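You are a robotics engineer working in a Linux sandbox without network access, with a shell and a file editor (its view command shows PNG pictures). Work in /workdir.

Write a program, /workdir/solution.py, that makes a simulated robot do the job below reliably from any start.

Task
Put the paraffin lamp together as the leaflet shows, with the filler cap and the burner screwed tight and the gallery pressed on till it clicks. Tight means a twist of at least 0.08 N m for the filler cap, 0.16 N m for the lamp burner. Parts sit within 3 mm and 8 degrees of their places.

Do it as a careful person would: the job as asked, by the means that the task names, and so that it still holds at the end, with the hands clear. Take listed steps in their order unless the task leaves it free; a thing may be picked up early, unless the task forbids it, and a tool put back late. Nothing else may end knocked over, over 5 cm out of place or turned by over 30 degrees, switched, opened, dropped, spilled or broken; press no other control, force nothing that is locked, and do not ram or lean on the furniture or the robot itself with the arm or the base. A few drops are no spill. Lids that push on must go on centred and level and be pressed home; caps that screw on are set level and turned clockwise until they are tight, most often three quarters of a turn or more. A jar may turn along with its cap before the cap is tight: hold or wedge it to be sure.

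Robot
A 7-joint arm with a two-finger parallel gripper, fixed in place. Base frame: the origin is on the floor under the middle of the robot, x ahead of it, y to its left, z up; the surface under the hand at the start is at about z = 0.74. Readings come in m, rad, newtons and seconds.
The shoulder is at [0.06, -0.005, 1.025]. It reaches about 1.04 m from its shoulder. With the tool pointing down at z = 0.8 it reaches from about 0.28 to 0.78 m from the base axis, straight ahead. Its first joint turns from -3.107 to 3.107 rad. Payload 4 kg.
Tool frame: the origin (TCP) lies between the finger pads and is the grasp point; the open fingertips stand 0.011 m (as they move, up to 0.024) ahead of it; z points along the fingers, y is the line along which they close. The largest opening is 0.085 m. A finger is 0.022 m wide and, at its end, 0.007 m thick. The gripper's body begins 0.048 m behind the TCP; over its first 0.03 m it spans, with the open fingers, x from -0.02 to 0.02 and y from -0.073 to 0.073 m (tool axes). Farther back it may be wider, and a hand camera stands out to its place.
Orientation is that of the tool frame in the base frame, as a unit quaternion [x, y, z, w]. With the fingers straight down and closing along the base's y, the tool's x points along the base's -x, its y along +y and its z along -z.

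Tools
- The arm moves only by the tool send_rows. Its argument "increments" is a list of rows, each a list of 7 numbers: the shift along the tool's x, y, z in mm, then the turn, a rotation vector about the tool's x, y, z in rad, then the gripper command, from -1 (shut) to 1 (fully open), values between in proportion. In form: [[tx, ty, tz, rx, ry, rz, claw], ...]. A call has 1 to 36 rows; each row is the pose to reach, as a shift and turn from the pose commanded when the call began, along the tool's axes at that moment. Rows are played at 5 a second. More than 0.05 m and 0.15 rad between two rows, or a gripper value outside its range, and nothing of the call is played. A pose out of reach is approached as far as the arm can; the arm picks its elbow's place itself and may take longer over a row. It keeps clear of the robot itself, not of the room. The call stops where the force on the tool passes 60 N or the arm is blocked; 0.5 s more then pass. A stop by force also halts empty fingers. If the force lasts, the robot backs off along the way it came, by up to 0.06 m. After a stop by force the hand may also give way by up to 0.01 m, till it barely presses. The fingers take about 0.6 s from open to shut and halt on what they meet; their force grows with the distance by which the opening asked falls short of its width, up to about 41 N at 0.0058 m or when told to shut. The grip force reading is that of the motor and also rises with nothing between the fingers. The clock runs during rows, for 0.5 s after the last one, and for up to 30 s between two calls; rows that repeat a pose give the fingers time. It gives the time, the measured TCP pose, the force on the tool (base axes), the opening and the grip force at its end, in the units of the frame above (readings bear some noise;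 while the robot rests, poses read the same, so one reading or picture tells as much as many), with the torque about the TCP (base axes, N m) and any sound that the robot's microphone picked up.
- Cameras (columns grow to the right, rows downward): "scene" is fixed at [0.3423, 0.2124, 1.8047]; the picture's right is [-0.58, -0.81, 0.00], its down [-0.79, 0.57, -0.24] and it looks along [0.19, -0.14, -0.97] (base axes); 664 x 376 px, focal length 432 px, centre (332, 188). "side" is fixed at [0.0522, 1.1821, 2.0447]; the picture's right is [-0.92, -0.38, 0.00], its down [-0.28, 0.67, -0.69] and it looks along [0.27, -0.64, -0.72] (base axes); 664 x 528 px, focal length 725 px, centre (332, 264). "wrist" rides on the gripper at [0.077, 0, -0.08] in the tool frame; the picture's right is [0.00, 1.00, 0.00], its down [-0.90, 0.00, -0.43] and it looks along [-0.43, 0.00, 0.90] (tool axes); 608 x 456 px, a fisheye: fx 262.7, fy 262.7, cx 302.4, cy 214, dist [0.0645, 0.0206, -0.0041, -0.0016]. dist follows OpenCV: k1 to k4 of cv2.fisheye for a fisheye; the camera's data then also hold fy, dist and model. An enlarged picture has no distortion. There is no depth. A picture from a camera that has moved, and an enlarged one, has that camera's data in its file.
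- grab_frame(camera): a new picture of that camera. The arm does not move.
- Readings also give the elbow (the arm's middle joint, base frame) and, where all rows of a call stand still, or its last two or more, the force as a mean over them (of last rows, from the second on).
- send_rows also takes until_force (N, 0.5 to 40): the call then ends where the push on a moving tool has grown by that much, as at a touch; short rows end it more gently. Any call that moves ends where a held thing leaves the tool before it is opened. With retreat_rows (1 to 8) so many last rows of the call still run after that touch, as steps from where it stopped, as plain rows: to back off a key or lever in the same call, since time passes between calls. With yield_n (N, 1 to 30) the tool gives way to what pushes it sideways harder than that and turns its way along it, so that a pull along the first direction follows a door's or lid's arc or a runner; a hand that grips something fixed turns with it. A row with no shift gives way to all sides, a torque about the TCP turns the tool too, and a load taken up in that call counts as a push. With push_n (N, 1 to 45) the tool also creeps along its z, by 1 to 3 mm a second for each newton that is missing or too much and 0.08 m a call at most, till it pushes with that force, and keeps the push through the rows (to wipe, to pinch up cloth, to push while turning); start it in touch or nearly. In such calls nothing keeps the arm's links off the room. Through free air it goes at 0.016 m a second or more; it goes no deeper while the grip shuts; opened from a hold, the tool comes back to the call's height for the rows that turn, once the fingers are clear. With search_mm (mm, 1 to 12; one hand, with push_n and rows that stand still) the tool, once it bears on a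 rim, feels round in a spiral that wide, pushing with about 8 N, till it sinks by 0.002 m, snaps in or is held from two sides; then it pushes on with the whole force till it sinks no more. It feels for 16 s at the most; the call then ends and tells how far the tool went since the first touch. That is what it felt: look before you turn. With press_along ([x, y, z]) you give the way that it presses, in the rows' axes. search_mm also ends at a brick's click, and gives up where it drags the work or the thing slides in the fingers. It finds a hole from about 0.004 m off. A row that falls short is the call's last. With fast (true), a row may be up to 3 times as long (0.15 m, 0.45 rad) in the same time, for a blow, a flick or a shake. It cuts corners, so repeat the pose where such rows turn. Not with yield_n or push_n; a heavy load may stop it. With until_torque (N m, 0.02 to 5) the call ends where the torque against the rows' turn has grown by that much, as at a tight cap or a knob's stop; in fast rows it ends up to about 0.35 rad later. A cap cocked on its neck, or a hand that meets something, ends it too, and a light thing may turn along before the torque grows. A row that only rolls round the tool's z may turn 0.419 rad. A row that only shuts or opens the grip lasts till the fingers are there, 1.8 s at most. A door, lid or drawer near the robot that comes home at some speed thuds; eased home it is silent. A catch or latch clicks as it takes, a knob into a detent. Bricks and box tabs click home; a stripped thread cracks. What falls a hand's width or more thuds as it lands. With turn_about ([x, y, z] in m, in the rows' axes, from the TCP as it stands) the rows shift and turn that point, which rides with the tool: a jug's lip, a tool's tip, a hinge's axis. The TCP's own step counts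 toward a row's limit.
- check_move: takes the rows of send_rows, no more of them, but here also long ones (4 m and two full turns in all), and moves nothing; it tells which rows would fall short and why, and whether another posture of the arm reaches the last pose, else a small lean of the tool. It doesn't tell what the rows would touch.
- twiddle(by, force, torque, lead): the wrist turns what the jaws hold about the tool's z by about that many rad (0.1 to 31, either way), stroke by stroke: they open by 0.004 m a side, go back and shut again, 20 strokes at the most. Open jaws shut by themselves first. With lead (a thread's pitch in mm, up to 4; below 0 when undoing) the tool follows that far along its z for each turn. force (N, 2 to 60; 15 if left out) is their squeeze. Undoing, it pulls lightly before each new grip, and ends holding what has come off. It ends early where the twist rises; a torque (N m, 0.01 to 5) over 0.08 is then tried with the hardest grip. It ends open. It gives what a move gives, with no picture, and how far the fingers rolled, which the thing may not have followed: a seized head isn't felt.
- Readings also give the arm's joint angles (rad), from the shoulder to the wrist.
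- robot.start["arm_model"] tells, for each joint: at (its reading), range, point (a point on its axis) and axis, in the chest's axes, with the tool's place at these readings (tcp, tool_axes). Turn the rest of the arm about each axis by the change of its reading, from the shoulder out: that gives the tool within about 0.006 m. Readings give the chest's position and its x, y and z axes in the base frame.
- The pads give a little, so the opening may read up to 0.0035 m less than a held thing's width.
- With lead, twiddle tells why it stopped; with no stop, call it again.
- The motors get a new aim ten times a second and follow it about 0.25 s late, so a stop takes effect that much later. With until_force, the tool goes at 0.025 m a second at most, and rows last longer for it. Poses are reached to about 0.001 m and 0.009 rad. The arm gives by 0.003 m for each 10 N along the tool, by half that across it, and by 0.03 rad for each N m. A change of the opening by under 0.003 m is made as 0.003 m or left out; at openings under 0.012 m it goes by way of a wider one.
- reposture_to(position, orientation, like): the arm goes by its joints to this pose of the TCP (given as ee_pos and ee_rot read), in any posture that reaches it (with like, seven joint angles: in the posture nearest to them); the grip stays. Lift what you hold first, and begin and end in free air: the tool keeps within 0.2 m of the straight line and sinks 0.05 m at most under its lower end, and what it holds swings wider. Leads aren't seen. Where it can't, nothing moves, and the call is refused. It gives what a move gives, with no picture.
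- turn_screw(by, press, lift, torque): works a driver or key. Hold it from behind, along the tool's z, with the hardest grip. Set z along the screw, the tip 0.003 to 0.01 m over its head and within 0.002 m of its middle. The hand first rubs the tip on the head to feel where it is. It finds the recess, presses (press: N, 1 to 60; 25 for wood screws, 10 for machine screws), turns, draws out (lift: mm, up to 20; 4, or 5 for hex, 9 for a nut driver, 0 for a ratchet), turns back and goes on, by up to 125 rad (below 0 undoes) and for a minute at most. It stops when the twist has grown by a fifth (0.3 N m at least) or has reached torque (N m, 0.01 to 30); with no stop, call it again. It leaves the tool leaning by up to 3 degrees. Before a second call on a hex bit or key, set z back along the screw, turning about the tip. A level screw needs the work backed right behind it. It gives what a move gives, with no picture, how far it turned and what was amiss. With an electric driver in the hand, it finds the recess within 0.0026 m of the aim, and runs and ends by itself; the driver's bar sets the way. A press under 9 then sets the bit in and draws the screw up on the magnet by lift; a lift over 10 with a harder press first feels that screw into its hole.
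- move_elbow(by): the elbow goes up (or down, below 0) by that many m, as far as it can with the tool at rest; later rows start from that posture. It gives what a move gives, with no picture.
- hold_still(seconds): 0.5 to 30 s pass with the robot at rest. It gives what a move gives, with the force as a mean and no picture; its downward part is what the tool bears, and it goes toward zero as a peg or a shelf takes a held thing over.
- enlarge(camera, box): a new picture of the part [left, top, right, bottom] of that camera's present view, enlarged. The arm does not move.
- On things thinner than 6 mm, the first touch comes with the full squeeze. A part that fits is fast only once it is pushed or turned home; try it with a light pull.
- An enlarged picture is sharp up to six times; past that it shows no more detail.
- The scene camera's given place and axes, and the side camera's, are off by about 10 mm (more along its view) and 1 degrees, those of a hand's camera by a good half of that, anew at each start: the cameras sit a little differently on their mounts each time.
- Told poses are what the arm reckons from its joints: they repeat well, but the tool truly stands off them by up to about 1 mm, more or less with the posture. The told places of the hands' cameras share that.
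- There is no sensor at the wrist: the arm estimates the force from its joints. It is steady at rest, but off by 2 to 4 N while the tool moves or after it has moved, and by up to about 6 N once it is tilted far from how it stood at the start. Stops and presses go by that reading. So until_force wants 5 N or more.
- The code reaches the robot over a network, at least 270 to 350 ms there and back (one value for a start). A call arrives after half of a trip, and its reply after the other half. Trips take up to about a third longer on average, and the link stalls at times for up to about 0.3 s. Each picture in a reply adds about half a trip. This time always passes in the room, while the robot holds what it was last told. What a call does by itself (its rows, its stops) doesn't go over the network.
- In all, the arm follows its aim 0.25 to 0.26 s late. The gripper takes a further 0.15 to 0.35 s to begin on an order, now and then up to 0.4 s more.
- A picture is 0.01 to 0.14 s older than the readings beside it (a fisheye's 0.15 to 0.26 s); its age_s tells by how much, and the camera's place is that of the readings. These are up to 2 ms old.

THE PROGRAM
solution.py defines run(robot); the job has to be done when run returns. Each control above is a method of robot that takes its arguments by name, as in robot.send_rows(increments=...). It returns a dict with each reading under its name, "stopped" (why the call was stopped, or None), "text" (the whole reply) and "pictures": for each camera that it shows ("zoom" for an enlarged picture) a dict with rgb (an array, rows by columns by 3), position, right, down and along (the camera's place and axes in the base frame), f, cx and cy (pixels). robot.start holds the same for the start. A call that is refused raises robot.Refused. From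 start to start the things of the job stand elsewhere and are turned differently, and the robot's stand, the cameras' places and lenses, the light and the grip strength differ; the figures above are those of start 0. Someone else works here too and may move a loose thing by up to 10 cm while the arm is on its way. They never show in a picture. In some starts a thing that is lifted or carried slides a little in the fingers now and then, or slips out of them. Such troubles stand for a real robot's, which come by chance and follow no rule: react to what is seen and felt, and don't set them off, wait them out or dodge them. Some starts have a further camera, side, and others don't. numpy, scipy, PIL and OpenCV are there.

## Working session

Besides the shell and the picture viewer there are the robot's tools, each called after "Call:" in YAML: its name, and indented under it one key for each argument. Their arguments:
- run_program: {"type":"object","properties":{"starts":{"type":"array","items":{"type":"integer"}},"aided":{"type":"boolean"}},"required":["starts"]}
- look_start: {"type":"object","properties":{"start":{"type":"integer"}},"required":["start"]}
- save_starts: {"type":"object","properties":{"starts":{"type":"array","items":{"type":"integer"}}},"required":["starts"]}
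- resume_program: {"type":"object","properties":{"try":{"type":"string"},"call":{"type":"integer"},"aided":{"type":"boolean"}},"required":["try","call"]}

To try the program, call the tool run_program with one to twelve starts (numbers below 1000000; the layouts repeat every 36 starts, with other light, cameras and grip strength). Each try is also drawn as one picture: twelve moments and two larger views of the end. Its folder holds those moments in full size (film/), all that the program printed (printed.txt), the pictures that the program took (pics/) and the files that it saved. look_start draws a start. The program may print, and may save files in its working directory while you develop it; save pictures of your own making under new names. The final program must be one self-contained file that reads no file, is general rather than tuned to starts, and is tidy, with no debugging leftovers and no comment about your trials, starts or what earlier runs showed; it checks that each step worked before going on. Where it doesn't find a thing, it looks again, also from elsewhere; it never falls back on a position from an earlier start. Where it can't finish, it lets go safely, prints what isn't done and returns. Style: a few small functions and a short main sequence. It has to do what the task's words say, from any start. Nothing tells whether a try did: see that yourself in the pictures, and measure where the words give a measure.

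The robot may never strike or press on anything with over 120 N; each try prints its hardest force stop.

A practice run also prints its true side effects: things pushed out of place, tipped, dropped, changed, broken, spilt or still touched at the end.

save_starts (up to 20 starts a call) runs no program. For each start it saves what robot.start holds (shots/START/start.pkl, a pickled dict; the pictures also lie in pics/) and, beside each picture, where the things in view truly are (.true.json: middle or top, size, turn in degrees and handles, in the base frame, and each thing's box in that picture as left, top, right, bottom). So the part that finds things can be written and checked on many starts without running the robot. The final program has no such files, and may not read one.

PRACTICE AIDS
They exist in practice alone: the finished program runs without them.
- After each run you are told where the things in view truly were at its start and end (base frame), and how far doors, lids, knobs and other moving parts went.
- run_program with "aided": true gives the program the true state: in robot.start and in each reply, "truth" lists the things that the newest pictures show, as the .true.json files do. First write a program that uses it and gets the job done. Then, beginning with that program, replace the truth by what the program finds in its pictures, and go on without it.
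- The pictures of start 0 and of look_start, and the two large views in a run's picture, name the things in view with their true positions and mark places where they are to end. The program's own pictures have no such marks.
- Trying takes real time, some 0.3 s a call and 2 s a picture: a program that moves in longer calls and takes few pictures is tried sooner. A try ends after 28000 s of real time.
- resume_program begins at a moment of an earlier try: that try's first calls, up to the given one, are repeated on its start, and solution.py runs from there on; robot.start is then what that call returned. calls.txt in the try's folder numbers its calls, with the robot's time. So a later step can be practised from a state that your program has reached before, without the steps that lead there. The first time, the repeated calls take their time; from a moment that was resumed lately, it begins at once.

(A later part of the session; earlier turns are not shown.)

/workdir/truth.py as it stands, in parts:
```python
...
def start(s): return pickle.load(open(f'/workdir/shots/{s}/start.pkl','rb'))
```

View /workdir/v/a.png

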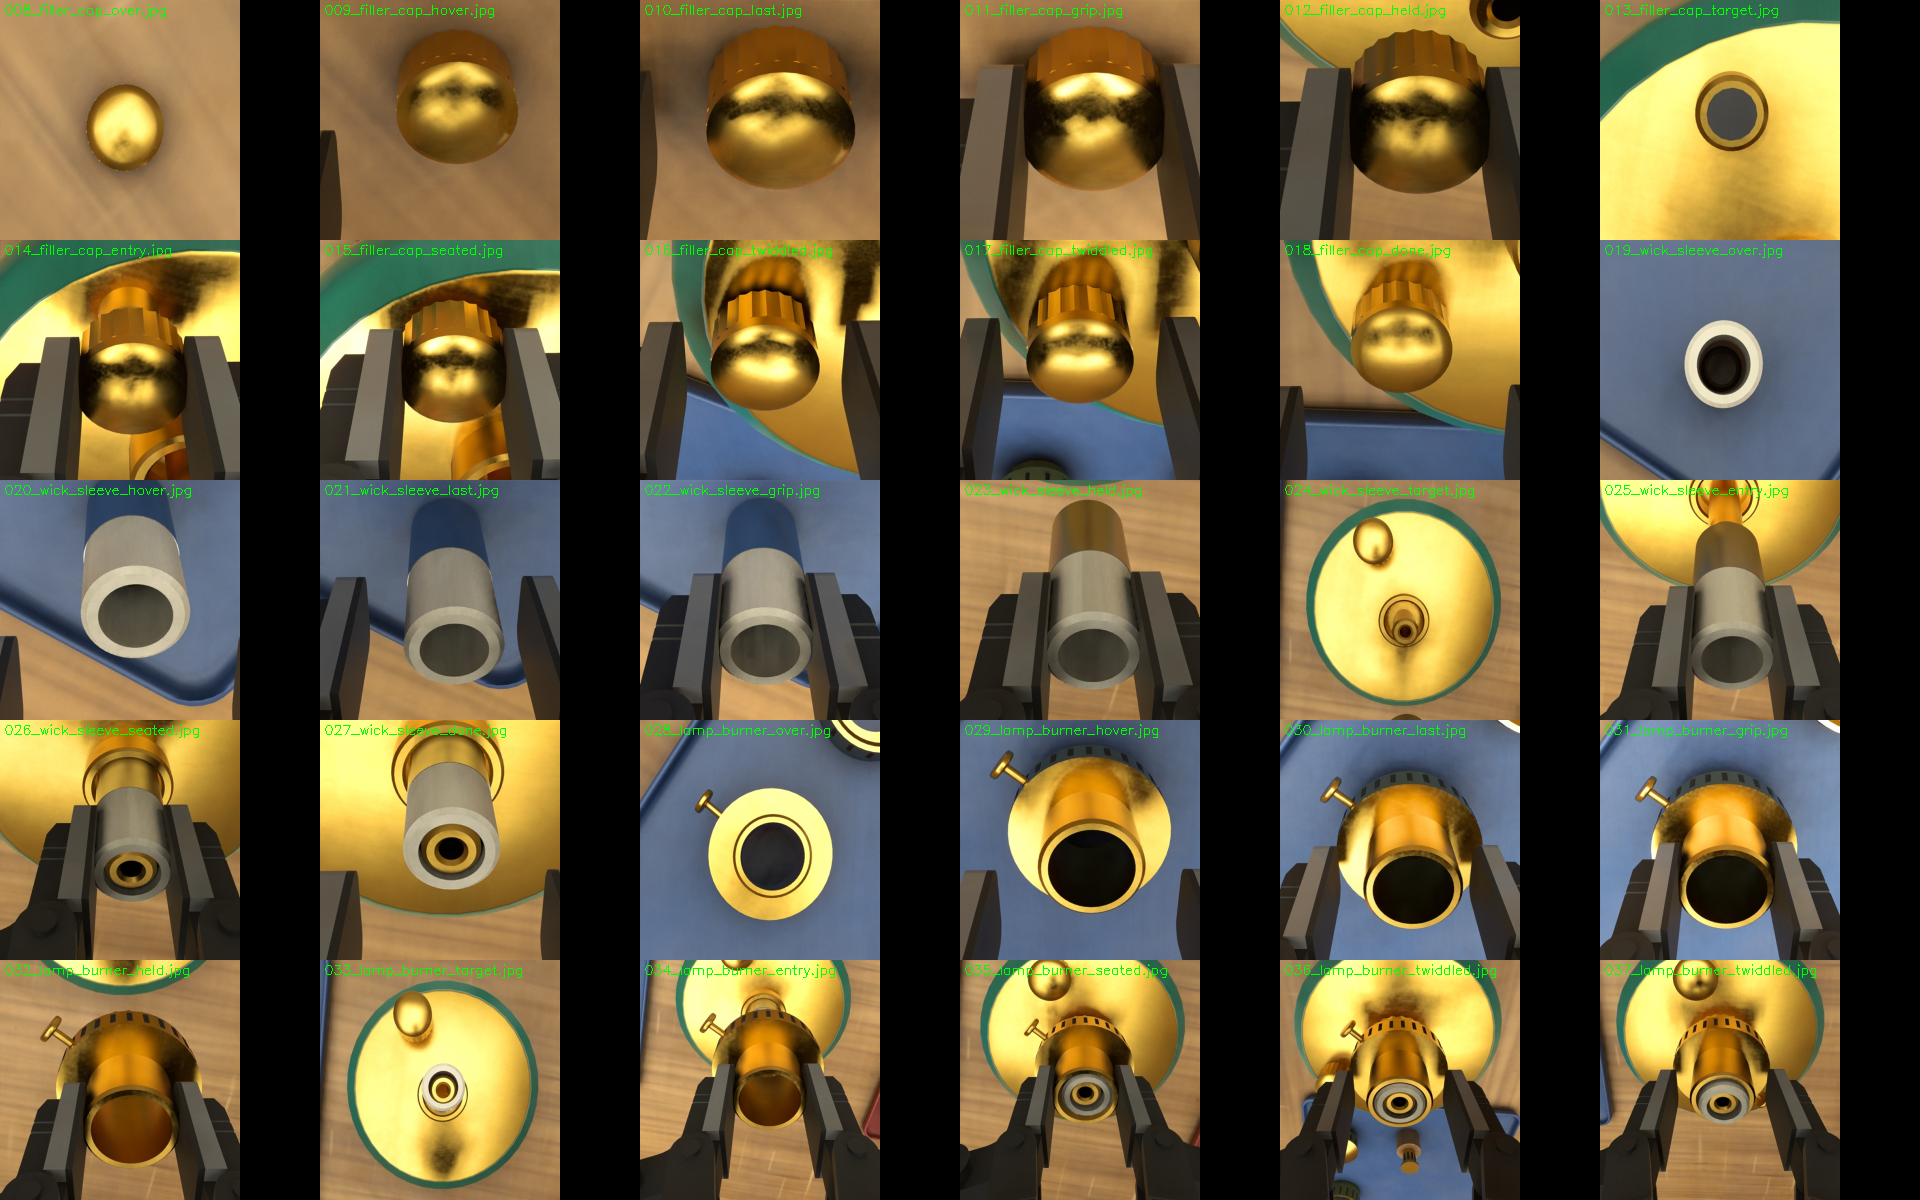

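View /workdir/v/b.png

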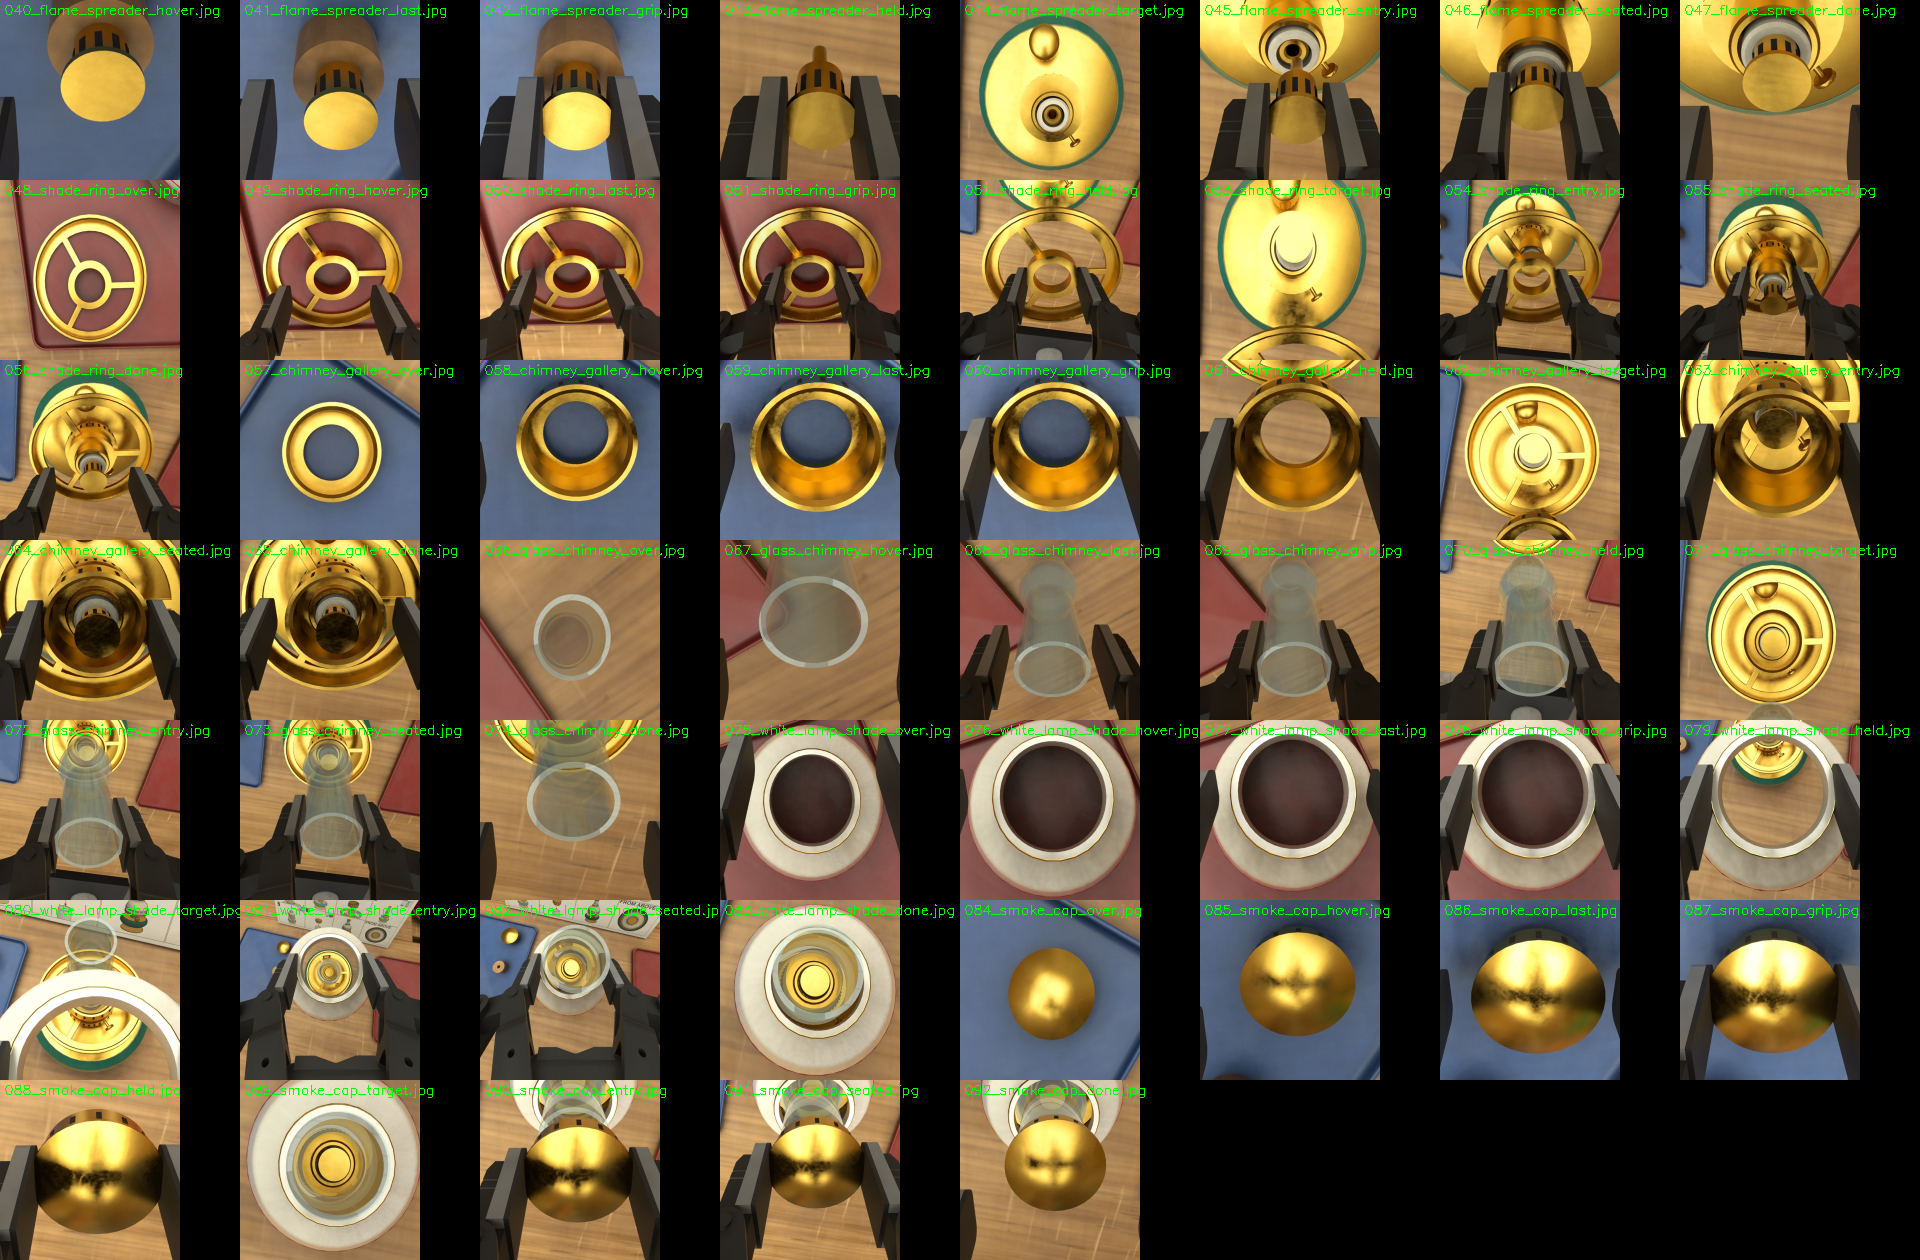

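```bash
cd /workdir/runs/009_start0 && python3 - <<'E'
import re,numpy as np
np.set_printoptions(precision=2,suppress=True,linewidth=200)
seg=[];cur=[]
for l in open('log.txt'):
    if l.startswith('   move'):
        a=[np.array(x.split(),float) for x in re.findall(r'\[([^\],]*)\]',l)[:3]]
        if 'stopped' in l: seg.append(cur);cur=[]
        else: cur.append(np.r_[a[1],a[2]])
    elif 'TWIDDLE' in l or 'PRESS' in l: seg.append(cur);cur=[]
T=[]
for s in seg:
    if len(s)>8:
        s=np.array(s);t=np.cumsum(s,0);t-=t.mean(0);T.append(t)
        print(len(s),'err sd',s.std(0),'cum sd',t.std(0),'max',abs(t).max(0),'lag1',np.array([np.corrcoef(t[1:,k],t[:-1,k])[0,1] for k in range(6)]))
print(T[1])
E
grep -n 'gallery' log.txt | head -3; sed -n '/== chimney gallery/,/SEAT/p' log.txt | grep move | tail -4 | cut -c1-260; cat pics/000_wrist.json; ls pics | sed -n 7,10p
```

```text
24 err sd [0.64 0.39 0.7  3.48 4.15 3.93] cum sd [0.71 0.31 1.04 4.12 2.91 2.51] max [1.47 0.73 2.41 8.46 7.07 4.75] lag1 [ 0.59  0.19  0.76  0.62 -0.05 -0.34]
36 err sd [0.59 0.63 0.72 3.42 3.08 3.76] cum sd [0.69 0.54 1.13 2.33 2.4  2.71] max [1.29 1.54 2.16 4.36 5.62 4.67] lag1 [ 0.63  0.26  0.79 -0.1   0.17  0.04]
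15 err sd [0.49 0.51 0.65 3.8  3.36 4.05] cum sd [0.33 0.48 0.44 2.75 2.28 3.25] max [0.67 1.   0.91 4.78 4.64 4.89] lag1 [-0.12  0.55 -0.22 -0.07 -0.09  0.2 ]
17 err sd [0.43 0.61 0.54 2.23 1.81 2.18] cum sd [0.39 0.45 0.52 2.22 4.98 2.  ] max [0.8  1.   1.24 5.39 8.83 4.94] lag1 [0.42 0.07 0.44 0.29 0.93 0.35]
18 err sd [0.64 0.53 0.56 2.71 3.   2.06] cum sd [0.66 0.46 0.48 2.46 2.67 2.26] max [1.54 1.43 1.22 4.49 5.55 4.38] lag1 [0.53 0.34 0.32 0.36 0.32 0.54]
17 err sd [0.95 0.41 5.22 3.57 6.88 2.82] cum sd [0.51 0.53 0.49 3.92 3.56 4.08] max [1.29 1.11 1.15 8.57 7.84 7.33] lag1 [0.29 0.73 0.27 0.59 0.35 0.8 ]
17 err sd [0.6  0.65 0.44 4.23 2.23 3.91] cum sd [0.48 0.55 0.72 3.2  1.57 2.66] max [1.14 1.71 1.31 7.29 2.98 5.19] lag1 [ 0.12  0.24  0.81  0.03 -0.02 -0.15]
18 err sd [0.53 0.59 0.49 4.35 2.78 3.76] cum sd [0.56 0.4  0.93 3.87 3.31 2.69] max [0.91 0.65 1.83 8.54 6.8  4.79] lag1 [ 0.54 -0.19  0.85  0.31  0.59 -0.07]
[[-1.01 -1.54 -1.22 -0.69 -0.33  1.72]
 [-0.91 -1.34 -1.   -0.69 -0.33  1.72]
 [-0.64  0.41 -0.28 -1.51 -4.72  0.76]
 [-1.07 -0.74 -1.06  3.16  0.78 -4.04]
 [-0.47 -0.23 -0.36 -4.26  4.89  1.32]
 [-0.47  0.08 -0.51  1.24  0.22 -3.48]
 [-0.87  0.35 -1.07 -1.23  1.59 -0.04]
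 [-0.27 -0.18 -1.33 -3.7   2.96  3.4 ]
 [-0.47 -0.01 -1.49  1.8  -1.71 -3.33]
 [ 0.53 -0.11 -2.16  1.26  0.22 -3.33]
 [ 0.52  0.9  -1.03 -0.53 -1.97  3.88]
 [ 0.91  0.11 -1.1  -0.33 -3.96  1.15]
 [ 0.45  0.73 -0.77 -2.72 -0.18 -1.58]
 [ 0.69 -0.35 -1.44  3.45 -1.57 -4.31]
 [ 0.63  0.77 -1.21  1.06  2.21  2.9 ]
 [-0.03  0.39 -0.78 -1.13  4.    2.16]
 [ 0.21  0.61 -1.95 -2.52 -2.17 -0.57]
 [ 1.15  0.23  0.98  1.46 -1.77 -3.3 ]
 [ 0.45  0.83  0.88  1.46 -1.77 -3.3 ]
 [ 1.15  0.03  0.9   1.46 -1.77 -3.3 ]
 [ 0.41  0.22  0.72 -1.81 -1.81 -1.01]
 [ 0.37 -0.49  1.44 -1.28 -0.61  1.47]
 [-0.8  -0.48  0.34 -1.9   4.42  2.11]
 [ 0.53 -0.37  0.5  -1.37  5.62  4.59]
 [ 0.35  0.38  0.65 -1.91 -1.83  0.44]
 [ 0.57  0.83  1.2   3.81 -3.03 -1.37]
 [ 1.29  0.08  1.55  3.26  2.12 -3.24]
 [ 0.71  0.03  1.7  -4.    0.78  2.66]
 [ 0.01 -0.47  1.15  0.45  0.04  3.45]
 [-0.89 -0.06  0.9  -3.28 -0.85 -0.92]
 [-0.99 -0.35  1.45  2.82 -0.75 -2.81]
 [-0.51 -0.23  0.8   4.36  0.79  3.27]
 [ 0.17 -0.21  0.95  2.71  0.11 -2.99]
 [-0.65  0.31  1.   -1.21 -2.91  0.78]
 [-0.57  0.13  0.55  0.22  0.73  4.67]
 [-0.49 -0.35  1.2   2.25  2.42  0.61]]
326:== chimney gallery 437.6
359:  SEAT chimney gallery [  0.51   0.28 117.46] clock: 481.6
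389:  truth {'name': 'chimney gallery', 'centre': [0.633, 0.116, 0.867], 'size': [0.052, 0.052, 0.02], 'yaw': -32.0, 'tilt': 0, 'foot_top_z': [0.857, 0.877]} {'name': 'green lamp fount', 'centre': [0.633, 0.116, 0.804], 'size': [0.144, 0.144, 0.129], 'yaw': 63.0, 'tilt': 0, 'foot_top_z': [0.74, 0.869]}
   move [628.19 114.74 923.57] err [-0.29 -0.34  0.13] rot [8.   0.24 0.74] F [-0.1, 0.1, -1.2] q [ 0.15  0.55 -0.05  1.57  0.03  0.72 -0.02] w 0.0517  
   move [628.19 114.74 923.57] err [-0.69 -0.24  0.33] rot [-0.76  5.32  1.61] F [-0.9, 0.2, -1.0] q [ 0.17  0.55 -0.05  1.56  0.04  0.73 -0.03] w 0.0517  
   move [628.19 114.74 897.07] err [ 0.31  0.36 -0.67] rot [-6.07 -1.17  0.63] F [0.5, 0.2, -0.5] q [ 0.18  0.59 -0.04  1.6   0.05  0.65 -0.04] w 0.0517  {'until_force': 7}
   move [628.19 114.74 883.07] err [0.31 0.26 4.93] rot [ 0.46 -6.78  1.63] F [-1.2, 1.1, 0.3] q [ 0.17  0.6  -0.04  1.62  0.04  0.61 -0.03] w 0.0517 stopped in row 23: the force on the tool changed by as much as was asked; the commanded pose now lies on the r
{"position": [0.375, -0.2268, 1.1457], "right": [-0.0014, 1.0, -0.0029], "down": [0.9023, 0.0026, 0.4311], "along": [0.4311, -0.002, -0.9023], "f": 262.7, "cx": 302.4, "cy": 214.0, "fy": 262.7, "dist": [0.0645, 0.0206, -0.0041, -0.0016], "model": "fisheye", "age_s": 0.164}001_zoom.json
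001_zoom.png
006_zoom.json
006_zoom.png
```

```bash
cd /workdir/runs/009_start0 && grep -n -i 'twiddle' calls.txt | cut -c1-200; sed -n 44,56p calls.txt | cut -c1-160; grep -n push_n calls.txt | cut -c1-100;  sed -n 212,222p calls.txt | cut -c1-120
```

```text
52:52 141.2 s twiddle
54:54 170.4 s twiddle
124:124 300.8 s twiddle
126:126 352.9 s twiddle
44 95.8 s enlarge
45 97.6 s send_rows
46 99.6 s send_rows
47 101.3 s send_rows
48 102.5 s send_rows
49 103.8 s send_rows
50 104.8 s send_rows
51 106.7 s send_rows
52 141.2 s twiddle
53 141.6 s enlarge
54 170.4 s twiddle
55 170.8 s enlarge
56 172.6 s send_rows
212 472.8 s send_rows
213 473.1 s enlarge
214 476.0 s send_rows
215 481.6 s send_rows
216 481.9 s enlarge
217 485.9 s send_rows
218 488.3 s send_rows
219 489.3 s send_rows
220 489.6 s enlarge
221 491.4 s send_rows
222 494.6 s send_rows
```

View /workdir/runs/009_start0/pics/001_zoom.png

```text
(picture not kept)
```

```bash
cd /workdir && cat > dev/x1.py <<'E'
import numpy as np
LOG=open('log.txt','w')
def log(*a): print(*a,file=LOG,flush=True)
def run(robot):
    def st(tag,r,pic=True):
        s=''
        if pic:
            t=robot.enlarge(camera='wrist',box=[150,100,450,400])['truth']; t={x['name']:x for x in (t['things'] if isinstance(t,dict) else t)}
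            b,f=t['lamp burner'],t['green lamp fount']; s=f"burner {b['yaw']} {b['foot_top_z']} fount {f['yaw']} {f['centre']} rel {(b['yaw']-f['yaw'])%360}"
        log(tag,'M',r['moment'],'F',r['ft_force'],'q7',r['joint angles'][6],'z',r['ee_pos'][2],r['stopped'],s,[l for l in r['text'].split('\n') if 'heard' in l])
    def roll(a,c,lead=0,**k):
        n=int(np.ceil(abs(a)/.4)); return robot.send_rows(increments=[[0,0,lead*a/6.283*i/n,0,0,a*i/n,c] for i in range(1,n+1)],**k)
    op=.0445/.085*2-1
    st('back',roll(-3.5,op)); st('shut',robot.send_rows(increments=[[0,0,0,0,0,0,-1]]))
    for i in range(2): st('roll2',roll(2,-1,2.4))
    robot.send_rows(increments=[[0,0,0,0,0,0,op]])
    st('back',roll(-4,op)); st('shut',robot.send_rows(increments=[[0,0,0,0,0,0,-1]]))
    st('roll2',roll(2.4,-1,2.4))
    for i in range(14): st('roll',roll(.12,-1,2.4))
    st('still',robot.hold_still(seconds=1))
    st('back',roll(-.12,-1)); st('back',roll(-.12,-1))
E
cp dev/x1.py solution.py
```

```text
(no output)
```

Call:
resume_program:
  try: "009_start0"
  call: 125
  aided: true

```text
start 0: the program ran to its end; ended at 355 s after 49 calls; force stops 0; side effects: lamp burner is still touched; picture: runs/010_start0/film.png
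truly, at the start (base frame, m): green lamp fount middle [0.634, 0.116, 0.804], turned 79.0 degrees; wick sleeve middle [0.528, 0.292, 0.771], turned -92.0 degrees; flame spreader middle [0.608, 0.284, 0.765], turned -92.0 degrees; shade ring middle [0.542, -0.107, 0.749], turned -90.0 degrees; glass chimney middle [0.534, -0.318, 0.805], turned 160.0 degrees; white lamp shade middle [0.658, -0.201, 0.787], turned -90.0 degrees; smoke cap middle [0.688, 0.286, 0.759], turned -92.0 degrees; filler cap middle [0.407, 0.448, 0.747], turned -57.0 degrees; lamp burner middle [0.613, 0.404, 0.769], turned -92.0 degrees; chimney gallery middle [0.693, 0.401, 0.754], turned -2.0 degrees; red lamp tray middle [0.6, -0.155, 0.745], turned -90.0 degrees
truly, at the end (base frame, m): green lamp fount middle [0.632, 0.116, 0.804], turned 67.0 degrees; wick sleeve middle [0.632, 0.115, 0.843], turned -113.0 degrees; flame spreader middle [0.608, 0.284, 0.765], turned -92.0 degrees; shade ring middle [0.542, -0.107, 0.749], turned -90.0 degrees; glass chimney middle [0.534, -0.318, 0.805], turned 160.0 degrees; white lamp shade middle [0.658, -0.201, 0.787], turned -90.0 degrees; smoke cap middle [0.688, 0.286, 0.759], turned -92.0 degrees; filler cap middle [0.677, 0.134, 0.825], turned -102.0 degrees; lamp burner middle [0.629, 0.111, 0.842], turned 58.0 degrees; chimney gallery middle [0.693, 0.401, 0.754], turned -2.0 degrees; lamp leaflet middle [0.865, 0.128, 0.873], turned -93.0 degrees; blue lamp tray middle [0.61, 0.344, 0.752], turned -92.0 degrees; red lamp tray middle [0.6, -0.155, 0.745], turned -90.0 degrees
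```

```bash
cd /workdir/runs && ls | tail -1; cat $(ls | tail -1)/log.txt
```

```text
010_start0
back M [0.05, -0.22, 0.19] F [-0.8, -0.5, 1.1] q7 1.218 z 0.8788 None burner 140.0 [0.819, 0.869] fount 78.0 [0.633, 0.116, 0.804] rel 62.0 []
shut M [0.18, -0.28, 0.2] F [-0.3, -0.7, 1.6] q7 1.215 z 0.8786 None burner 140.0 [0.819, 0.869] fount 78.0 [0.633, 0.116, 0.804] rel 62.0 []
roll2 M [0.01, -0.28, 0.09] F [0.4, 0.0, 0.9] q7 -0.044 z 0.8778 None burner 25.0 [0.819, 0.869] fount 78.0 [0.633, 0.116, 0.804] rel 307.0 []
roll2 M [0.21, -0.1, 0.11] F [-0.3, -2.3, 2.1] q7 -1.665 z 0.8771 None burner -89.0 [0.818, 0.868] fount 78.0 [0.633, 0.116, 0.804] rel 193.0 []
back M [0.16, 0.01, 0.02] F [0.0, -1.0, -0.9] q7 1.237 z 0.877 None burner -90.0 [0.818, 0.868] fount 78.0 [0.633, 0.116, 0.804] rel 192.0 []
shut M [0.12, -0.17, -0.02] F [1.3, -0.1, 0.7] q7 1.236 z 0.8767 None burner -90.0 [0.818, 0.868] fount 78.0 [0.633, 0.116, 0.804] rel 192.0 []
roll2 M [-0.06, -0.21, 0.17] F [-0.3, 0.3, 0.3] q7 -0.255 z 0.8757 None burner 135.0 [0.817, 0.867] fount 78.0 [0.633, 0.116, 0.804] rel 57.0 []
roll M [-0.16, -0.15, 0.22] F [-0.1, -0.4, -0.3] q7 -0.358 z 0.8757 None burner 129.0 [0.817, 0.867] fount 78.0 [0.633, 0.116, 0.804] rel 51.0 []
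roll M [-0.04, -0.08, 0.16] F [-0.4, -0.3, 0.0] q7 -0.468 z 0.8756 None burner 122.0 [0.817, 0.867] fount 78.0 [0.633, 0.116, 0.804] rel 44.0 []
roll M [0.08, 0.06, 0.1] F [1.3, 0.0, 0.1] q7 -0.581 z 0.8756 None burner 115.0 [0.817, 0.867] fount 78.0 [0.633, 0.116, 0.804] rel 37.0 []
roll M [-0.13, -0.01, 0.11] F [0.4, 0.0, -0.9] q7 -0.684 z 0.8756 None burner 108.0 [0.817, 0.867] fount 78.0 [0.633, 0.116, 0.804] rel 30.0 []
roll M [-0.2, -0.13, 0.1] F [-0.4, 1.4, -1.0] q7 -0.796 z 0.8755 None burner 101.0 [0.817, 0.867] fount 78.0 [0.633, 0.116, 0.804] rel 23.0 []
roll M [0.05, -0.33, 0.24] F [-1.3, -0.1, -0.1] q7 -0.904 z 0.8755 None burner 94.0 [0.817, 0.867] fount 78.0 [0.633, 0.116, 0.804] rel 16.0 []
roll M [0.05, -0.44, 0.27] F [-1.5, -1.2, -0.1] q7 -1.004 z 0.8755 None burner 88.0 [0.817, 0.867] fount 78.0 [0.633, 0.116, 0.804] rel 10.0 []
roll M [0.02, -0.24, 0.25] F [0.1, -0.8, 0.3] q7 -1.115 z 0.8754 None burner 84.0 [0.817, 0.867] fount 78.0 [0.633, 0.116, 0.804] rel 6.0 []
roll M [-0.26, 0.01, 0.27] F [0.1, 0.9, -0.3] q7 -1.225 z 0.8754 None burner 78.0 [0.817, 0.867] fount 78.0 [0.633, 0.116, 0.804] rel 0.0 []
roll M [-0.19, -0.21, 0.33] F [-0.5, -1.2, 0.5] q7 -1.33 z 0.8754 None burner 72.0 [0.817, 0.867] fount 78.0 [0.632, 0.116, 0.804] rel 354.0 []
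roll M [-0.16, -0.28, 0.42] F [-1.6, -0.2, 0.4] q7 -1.435 z 0.8753 None burner 66.0 [0.817, 0.867] fount 76.0 [0.632, 0.115, 0.804] rel 350.0 []
roll M [-0.26, -0.19, 0.54] F [-1.1, 0.0, -0.7] q7 -1.552 z 0.8753 None burner 59.0 [0.817, 0.867] fount 71.0 [0.632, 0.116, 0.804] rel 348.0 []
roll M [-0.04, -0.11, 0.34] F [-0.4, 0.4, -0.2] q7 -1.655 z 0.8753 None burner 52.0 [0.817, 0.867] fount 64.0 [0.632, 0.116, 0.804] rel 348.0 []
roll M [0.0, -0.24, 0.25] F [-1.2, -0.6, -0.8] q7 -1.759 z 0.8753 None burner 46.0 [0.817, 0.867] fount 58.0 [0.632, 0.116, 0.804] rel 348.0 []
still M [-0.04, -0.19, 0.25] F [-0.1, -1.0, -0.7] q7 -1.761 z 0.8753 None burner 46.0 [0.817, 0.867] fount 58.0 [0.632, 0.116, 0.804] rel 348.0 []
back M [0.19, -0.44, -0.18] F [-2.4, -0.8, -0.1] q7 -1.662 z 0.8753 None burner 52.0 [0.817, 0.867] fount 63.0 [0.632, 0.116, 0.804] rel 349.0 []
back M [-0.07, -0.23, -0.12] F [-0.2, 0.4, 0.3] q7 -1.555 z 0.8753 None burner 58.0 [0.817, 0.867] fount 67.0 [0.632, 0.116, 0.804] rel 351.0 []
```

```bash
cd /workdir && cat > dev/x2.py <<'E'
import numpy as np
LOG=open('log.txt','w')
def log(*a): print(*a,file=LOG,flush=True)
def run(robot):
    cap=robot.start['grip_width']<.04; name='filler cap' if cap else 'lamp burner'
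    def st(tag,r,pic=True):
        t=robot.enlarge(camera='wrist',box=[150,100,450,400])['truth']; t={x['name']:x for x in (t['things'] if isinstance(t,dict) else t)}
        b,f=t[name],t['green lamp fount']; s=f"part {b['yaw']} {b['foot_top_z']} fount {f['yaw']} {f['centre']} rel {(b['yaw']-f['yaw'])%360}"
        log(tag,'M',r['moment'][2],'F',r['ft_force'],'q7',r['joint angles'][6],'z',r['ee_pos'][2],r['stopped'],s,[l for l in r['text'].split('\n') if 'heard' in l]); return r
    def roll(a,c,lead=0,**k):
        n=int(np.ceil(abs(a)/.4)); return robot.send_rows(increments=[[0,0,lead*a/6.283*i/n,0,0,a*i/n,c] for i in range(1,n+1)],**k)
    op=robot.start['grip_width']/.085*2-1
    if cap:
        st('back',roll(-2,op)); st('shut',robot.send_rows(increments=[[0,0,0,0,0,0,-1]])); st('roll',roll(2,-1,2.4)); robot.send_rows(increments=[[0,0,0,0,0,0,op]])
        st('back',roll(-2.4,op)); st('shut',robot.send_rows(increments=[[0,0,0,0,0,0,-1]])); st('roll',roll(1,-1,2.4))
        for i in range(10): st('roll',roll(.12,-1,2.4))
        robot.send_rows(increments=[[0,0,0,0,0,0,op]])
    st('back',roll(-2,op)); st('shut',robot.send_rows(increments=[[0,0,0,0,0,0,-1]]))
    for i in range(16):
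        r=st('press',roll(.12,-1,push_n=18))
        if 'heard' in r['text']: break
E
cp dev/x2.py solution.py
```

```text
(no output)
```

Call:
resume_program:
  try: "009_start0"
  call: 127
  aided: true

```text
start 0: the program ran to its end; ended at 385 s after 36 calls; force stops 0; side effects: lamp burner is still touched; picture: runs/011_start0/film.png
truly, at the start (base frame, m): green lamp fount middle [0.634, 0.116, 0.804], turned 79.0 degrees; wick sleeve middle [0.528, 0.292, 0.771], turned -92.0 degrees; flame spreader middle [0.608, 0.284, 0.765], turned -92.0 degrees; shade ring middle [0.542, -0.107, 0.749], turned -90.0 degrees; glass chimney middle [0.534, -0.318, 0.805], turned 160.0 degrees; white lamp shade middle [0.658, -0.201, 0.787], turned -90.0 degrees; smoke cap middle [0.688, 0.286, 0.759], turned -92.0 degrees; filler cap middle [0.407, 0.448, 0.747], turned -57.0 degrees; lamp burner middle [0.613, 0.404, 0.769], turned -92.0 degrees; chimney gallery middle [0.693, 0.401, 0.754], turned -2.0 degrees; red lamp tray middle [0.6, -0.155, 0.745], turned -90.0 degrees
truly, at the end (base frame, m): green lamp fount middle [0.637, 0.117, 0.804], turned 12.0 degrees; wick sleeve middle [0.636, 0.116, 0.843], turned -169.0 degrees; flame spreader middle [0.608, 0.284, 0.765], turned -92.0 degrees; shade ring middle [0.542, -0.107, 0.749], turned -90.0 degrees; glass chimney middle [0.534, -0.318, 0.805], turned 160.0 degrees; white lamp shade middle [0.658, -0.201, 0.787], turned -90.0 degrees; smoke cap middle [0.688, 0.286, 0.759], turned -92.0 degrees; filler cap middle [0.677, 0.09, 0.825], turned -158.0 degrees; lamp burner middle [0.632, 0.117, 0.842], turned -5.0 degrees; chimney gallery middle [0.693, 0.401, 0.754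], turned -2.0 degrees; lamp leaflet middle [0.865, 0.128, 0.873], turned -93.0 degrees; blue lamp tray middle [0.61, 0.344, 0.752], turned -92.0 degrees; red lamp tray middle [0.6, -0.155, 0.745], turned -90.0 degrees
```

Call:
resume_program:
  try: "009_start0"
  call: 52
  aided: true

```text
start 0: the program ran to its end; ended at 209 s after 70 calls; force stops 0; side effects: lamp fount is still touched; lamp cap is still touched; picture: runs/012_start0/film.png
truly, at the start (base frame, m): green lamp fount middle [0.634, 0.116, 0.804], turned 79.0 degrees; wick sleeve middle [0.528, 0.292, 0.771], turned -92.0 degrees; flame spreader middle [0.608, 0.284, 0.765], turned -92.0 degrees; shade ring middle [0.542, -0.107, 0.749], turned -90.0 degrees; glass chimney middle [0.534, -0.318, 0.805], turned 160.0 degrees; white lamp shade middle [0.658, -0.201, 0.787], turned -90.0 degrees; smoke cap middle [0.688, 0.286, 0.759], turned -92.0 degrees; filler cap middle [0.407, 0.448, 0.747], turned -57.0 degrees; lamp burner middle [0.613, 0.404, 0.769], turned -92.0 degrees; chimney gallery middle [0.693, 0.401, 0.754], turned -2.0 degrees; red lamp tray middle [0.6, -0.155, 0.745], turned -90.0 degrees
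truly, at the end (base frame, m): green lamp fount middle [0.627, 0.126, 0.804], turned 68.0 degrees; wick sleeve middle [0.528, 0.292, 0.771], turned -92.0 degrees; flame spreader middle [0.608, 0.284, 0.765], turned -92.0 degrees; shade ring middle [0.542, -0.107, 0.749], turned -90.0 degrees; glass chimney middle [0.534, -0.318, 0.805], turned 160.0 degrees; white lamp shade middle [0.658, -0.201, 0.787], turned -90.0 degrees; smoke cap middle [0.688, 0.286, 0.759], turned -92.0 degrees; filler cap middle [0.672, 0.145, 0.824], turned -107.0 degrees; lamp burner middle [0.613, 0.404, 0.769], turned -92.0 degrees; chimney gallery middle [0.693, 0.401, 0.754], turned -2.0 degrees; lamp leaflet middle [0.865, 0.128, 0.873], turned -93.0 degrees; blue lamp tray middle [0.611, 0.344, 0.752], turned -92.0 degrees; red lamp tray middle [0.6, -0.155, 0.745], turned -90.0 degrees
```

```bash
cd /workdir/runs && for d in $(ls | tail -2); do echo $d; cat $d/log.txt; done
```

```text
011_start0
back M -0.09 F [-0.3, -0.9, 0.7] q7 1.234 z 0.877 None part 47.0 [0.817, 0.867] fount 63.0 [0.633, 0.116, 0.804] rel 344.0 []
shut M 0.03 F [-1.2, -1.5, 1.2] q7 1.236 z 0.8768 None part 47.0 [0.817, 0.867] fount 63.0 [0.633, 0.116, 0.804] rel 344.0 []
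press M 0.43 F [-0.7, -0.5, 8.8] q7 1.133 z 0.8767 None part 41.0 [0.817, 0.867] fount 58.0 [0.633, 0.116, 0.804] rel 343.0 []
press M 0.44 F [-2.0, -2.2, 11.4] q7 1.014 z 0.8752 None part 41.0 [0.817, 0.867] fount 58.0 [0.633, 0.116, 0.804] rel 343.0 []
press M 0.29 F [-1.7, 0.1, 13.4] q7 0.901 z 0.8736 None part 41.0 [0.817, 0.867] fount 58.0 [0.633, 0.116, 0.804] rel 343.0 []
press M 0.13 F [-3.0, 0.0, 12.2] q7 0.78 z 0.8721 None part 41.0 [0.817, 0.867] fount 58.0 [0.633, 0.116, 0.804] rel 343.0 []
press M 0.61 F [-2.7, -0.7, 13.1] q7 0.688 z 0.8709 None part 41.0 [0.817, 0.867] fount 58.0 [0.633, 0.116, 0.804] rel 343.0 []
press M 0.37 F [-2.2, -0.9, 13.3] q7 0.567 z 0.8687 None part 41.0 [0.817, 0.867] fount 58.0 [0.633, 0.116, 0.804] rel 343.0 []
press M 0.49 F [-2.8, 0.1, 13.9] q7 0.461 z 0.8685 None part 41.0 [0.817, 0.867] fount 58.0 [0.633, 0.116, 0.804] rel 343.0 []
press M 0.29 F [-4.6, -2.8, 17.6] q7 0.349 z 0.8685 None part 41.0 [0.817, 0.867] fount 58.0 [0.633, 0.116, 0.804] rel 343.0 []
press M 0.63 F [-5.8, -3.2, 18.2] q7 0.248 z 0.8686 None part 41.0 [0.817, 0.867] fount 58.0 [0.633, 0.116, 0.804] rel 343.0 []
press M 0.58 F [-3.0, -2.0, 18.8] q7 0.143 z 0.8685 None part 35.0 [0.817, 0.867] fount 51.0 [0.635, 0.117, 0.804] rel 344.0 []
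press M 0.57 F [1.2, -0.3, 16.3] q7 0.04 z 0.8685 None part 29.0 [0.817, 0.867] fount 45.0 [0.636, 0.117, 0.804] rel 344.0 []
press M 0.93 F [0.0, -2.2, 19.2] q7 -0.072 z 0.8685 None part 22.0 [0.817, 0.867] fount 39.0 [0.636, 0.117, 0.804] rel 343.0 []
press M 0.56 F [0.3, -0.5, 16.5] q7 -0.182 z 0.8685 None part 15.0 [0.817, 0.867] fount 32.0 [0.637, 0.117, 0.804] rel 343.0 []
press M 0.87 F [-0.8, -1.5, 17.1] q7 -0.283 z 0.8685 None part 9.0 [0.817, 0.867] fount 25.0 [0.636, 0.117, 0.804] rel 344.0 []
press M 0.79 F [-0.8, -1.9, 17.9] q7 -0.396 z 0.8685 None part 2.0 [0.817, 0.867] fount 18.0 [0.637, 0.116, 0.804] rel 344.0 []
press M 0.63 F [0.1, -2.7, 17.8] q7 -0.504 z 0.8685 None part -5.0 [0.817, 0.867] fount 12.0 [0.637, 0.117, 0.804] rel 343.0 []
012_start0
back M 0.08 F [0.6, -0.7, -0.5] q7 0.152 z 0.8494 None part 166.0 [0.818, 0.833] fount 79.0 [0.633, 0.116, 0.804] rel 87.0 []
shut M 0.08 F [0.6, -0.3, -0.4] q7 0.15 z 0.8499 None part 166.0 [0.818, 0.833] fount 79.0 [0.633, 0.116, 0.804] rel 87.0 []
roll M 0.04 F [-0.9, -0.2, 0.8] q7 -1.215 z 0.8493 None part 51.0 [0.818, 0.833] fount 79.0 [0.633, 0.116, 0.804] rel 332.0 []
back M 0.15 F [0.2, -1.0, 1.3] q7 0.585 z 0.8485 None part 51.0 [0.818, 0.833] fount 79.0 [0.633, 0.115, 0.804] rel 332.0 []
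shut M 0.15 F [-0.2, -1.5, 1.1] q7 0.586 z 0.8489 None part 51.0 [0.818, 0.833] fount 79.0 [0.633, 0.115, 0.804] rel 332.0 []
roll M 0.17 F [-0.7, -0.7, -0.1] q7 -0.119 z 0.8484 None part -6.0 [0.817, 0.833] fount 79.0 [0.633, 0.115, 0.804] rel 275.0 []
roll M 0.19 F [-0.3, -0.3, -0.2] q7 -0.223 z 0.8484 None part -13.0 [0.817, 0.832] fount 79.0 [0.633, 0.115, 0.804] rel 268.0 []
roll M 0.04 F [0.6, -1.1, -0.3] q7 -0.328 z 0.8483 None part -20.0 [0.817, 0.832] fount 79.0 [0.633, 0.115, 0.804] rel 261.0 []
roll M 0.1 F [0.7, -0.3, 0.1] q7 -0.438 z 0.8482 None part -27.0 [0.817, 0.832] fount 79.0 [0.633, 0.115, 0.804] rel 254.0 []
roll M 0.31 F [0.5, -0.8, 0.0] q7 -0.548 z 0.8482 None part -34.0 [0.817, 0.832] fount 79.0 [0.633, 0.115, 0.804] rel 247.0 []
roll M 0.32 F [-0.6, -0.6, 0.2] q7 -0.651 z 0.8481 None part -41.0 [0.817, 0.832] fount 79.0 [0.633, 0.115, 0.804] rel 240.0 []
roll M 0.23 F [-1.4, 1.0, 0.5] q7 -0.756 z 0.848 None part -48.0 [0.817, 0.832] fount 79.0 [0.633, 0.115, 0.804] rel 233.0 []
roll M 0.14 F [0.7, -0.4, 0.2] q7 -0.864 z 0.8478 None part -55.0 [0.817, 0.832] fount 79.0 [0.633, 0.115, 0.804] rel 226.0 []
roll M 0.19 F [-0.6, -0.9, 0.9] q7 -0.967 z 0.8477 None part -62.0 [0.817, 0.832] fount 79.0 [0.633, 0.115, 0.804] rel 219.0 []
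roll M 0.14 F [-0.4, -1.2, 0.1] q7 -1.07 z 0.8477 None part -69.0 [0.817, 0.832] fount 79.0 [0.633, 0.115, 0.804] rel 212.0 []
roll M 0.19 F [-1.5, -0.8, -0.6] q7 -1.182 z 0.8476 None part -76.0 [0.817, 0.832] fount 79.0 [0.633, 0.115, 0.804] rel 205.0 []
back M 0.17 F [0.2, 0.1, 0.0] q7 0.4 z 0.8473 None part -76.0 [0.817, 0.832] fount 79.0 [0.633, 0.115, 0.804] rel 205.0 []
shut M 0.19 F [-0.1, 0.1, 0.2] q7 0.396 z 0.8478 None part -76.0 [0.817, 0.832] fount 79.0 [0.633, 0.115, 0.804] rel 205.0 []
press M 0.27 F [-3.3, -1.5, 9.1] q7 0.288 z 0.8477 None part -82.0 [0.817, 0.832] fount 79.0 [0.633, 0.115, 0.804] rel 199.0 []
press M 0.35 F [-5.0, -1.5, 12.4] q7 0.178 z 0.8476 None part -89.0 [0.817, 0.832] fount 79.0 [0.633, 0.115, 0.804] rel 192.0 []
press M 0.34 F [-5.8, -1.5, 15.6] q7 0.063 z 0.8473 None part -93.0 [0.817, 0.832] fount 79.0 [0.633, 0.115, 0.804] rel 188.0 []
press M 0.21 F [-4.0, -0.5, 14.5] q7 -0.051 z 0.8458 None part -94.0 [0.817, 0.832] fount 79.0 [0.633, 0.115, 0.804] rel 187.0 []
press M 0.16 F [-2.7, -1.0, 12.5] q7 -0.155 z 0.8448 None part -94.0 [0.817, 0.832] fount 79.0 [0.633, 0.115, 0.804] rel 187.0 []
press M 0.21 F [-2.8, 0.8, 14.5] q7 -0.269 z 0.8434 None part -94.0 [0.817, 0.832] fount 79.0 [0.633, 0.115, 0.804] rel 187.0 []
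press M 0.48 F [-1.7, -0.3, 15.0] q7 -0.368 z 0.8425 None part -97.0 [0.817, 0.832] fount 79.0 [0.633, 0.115, 0.804] rel 184.0 []
press M 0.52 F [-1.5, -0.9, 14.8] q7 -0.483 z 0.8411 None part -97.0 [0.817, 0.832] fount 78.0 [0.633, 0.115, 0.804] rel 185.0 []
press M 0.65 F [-1.5, -1.0, 16.9] q7 -0.586 z 0.8398 None part -97.0 [0.817, 0.832] fount 78.0 [0.633, 0.115, 0.804] rel 185.0 []
press M 0.58 F [0.9, -0.3, 15.6] q7 -0.696 z 0.8397 None part -97.0 [0.817, 0.832] fount 78.0 [0.633, 0.116, 0.804] rel 185.0 []
press M 0.36 F [1.2, -0.3, 15.6] q7 -0.808 z 0.8399 None part -97.0 [0.817, 0.832] fount 78.0 [0.633, 0.116, 0.804] rel 185.0 []
press M 0.34 F [1.3, -2.8, 17.8] q7 -0.92 z 0.8399 None part -97.0 [0.817, 0.832] fount 78.0 [0.633, 0.116, 0.804] rel 185.0 []
press M 0.48 F [1.6, -5.3, 18.8] q7 -1.026 z 0.8398 None part -97.0 [0.817, 0.832] fount 78.0 [0.633, 0.116, 0.804] rel 185.0 []
press M 0.57 F [4.1, -5.2, 14.8] q7 -1.127 z 0.8397 None part -97.0 [0.817, 0.832] fount 78.0 [0.633, 0.116, 0.804] rel 185.0 []
press M 0.52 F [0.8, -5.8, 17.1] q7 -1.23 z 0.84 None part -101.0 [0.817, 0.832] fount 74.0 [0.63, 0.12, 0.804] rel 185.0 []
press M 0.52 F [1.7, -5.9, 20.7] q7 -1.337 z 0.8399 None part -107.0 [0.817, 0.832] fount 69.0 [0.627, 0.125, 0.804] rel 184.0 []
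```

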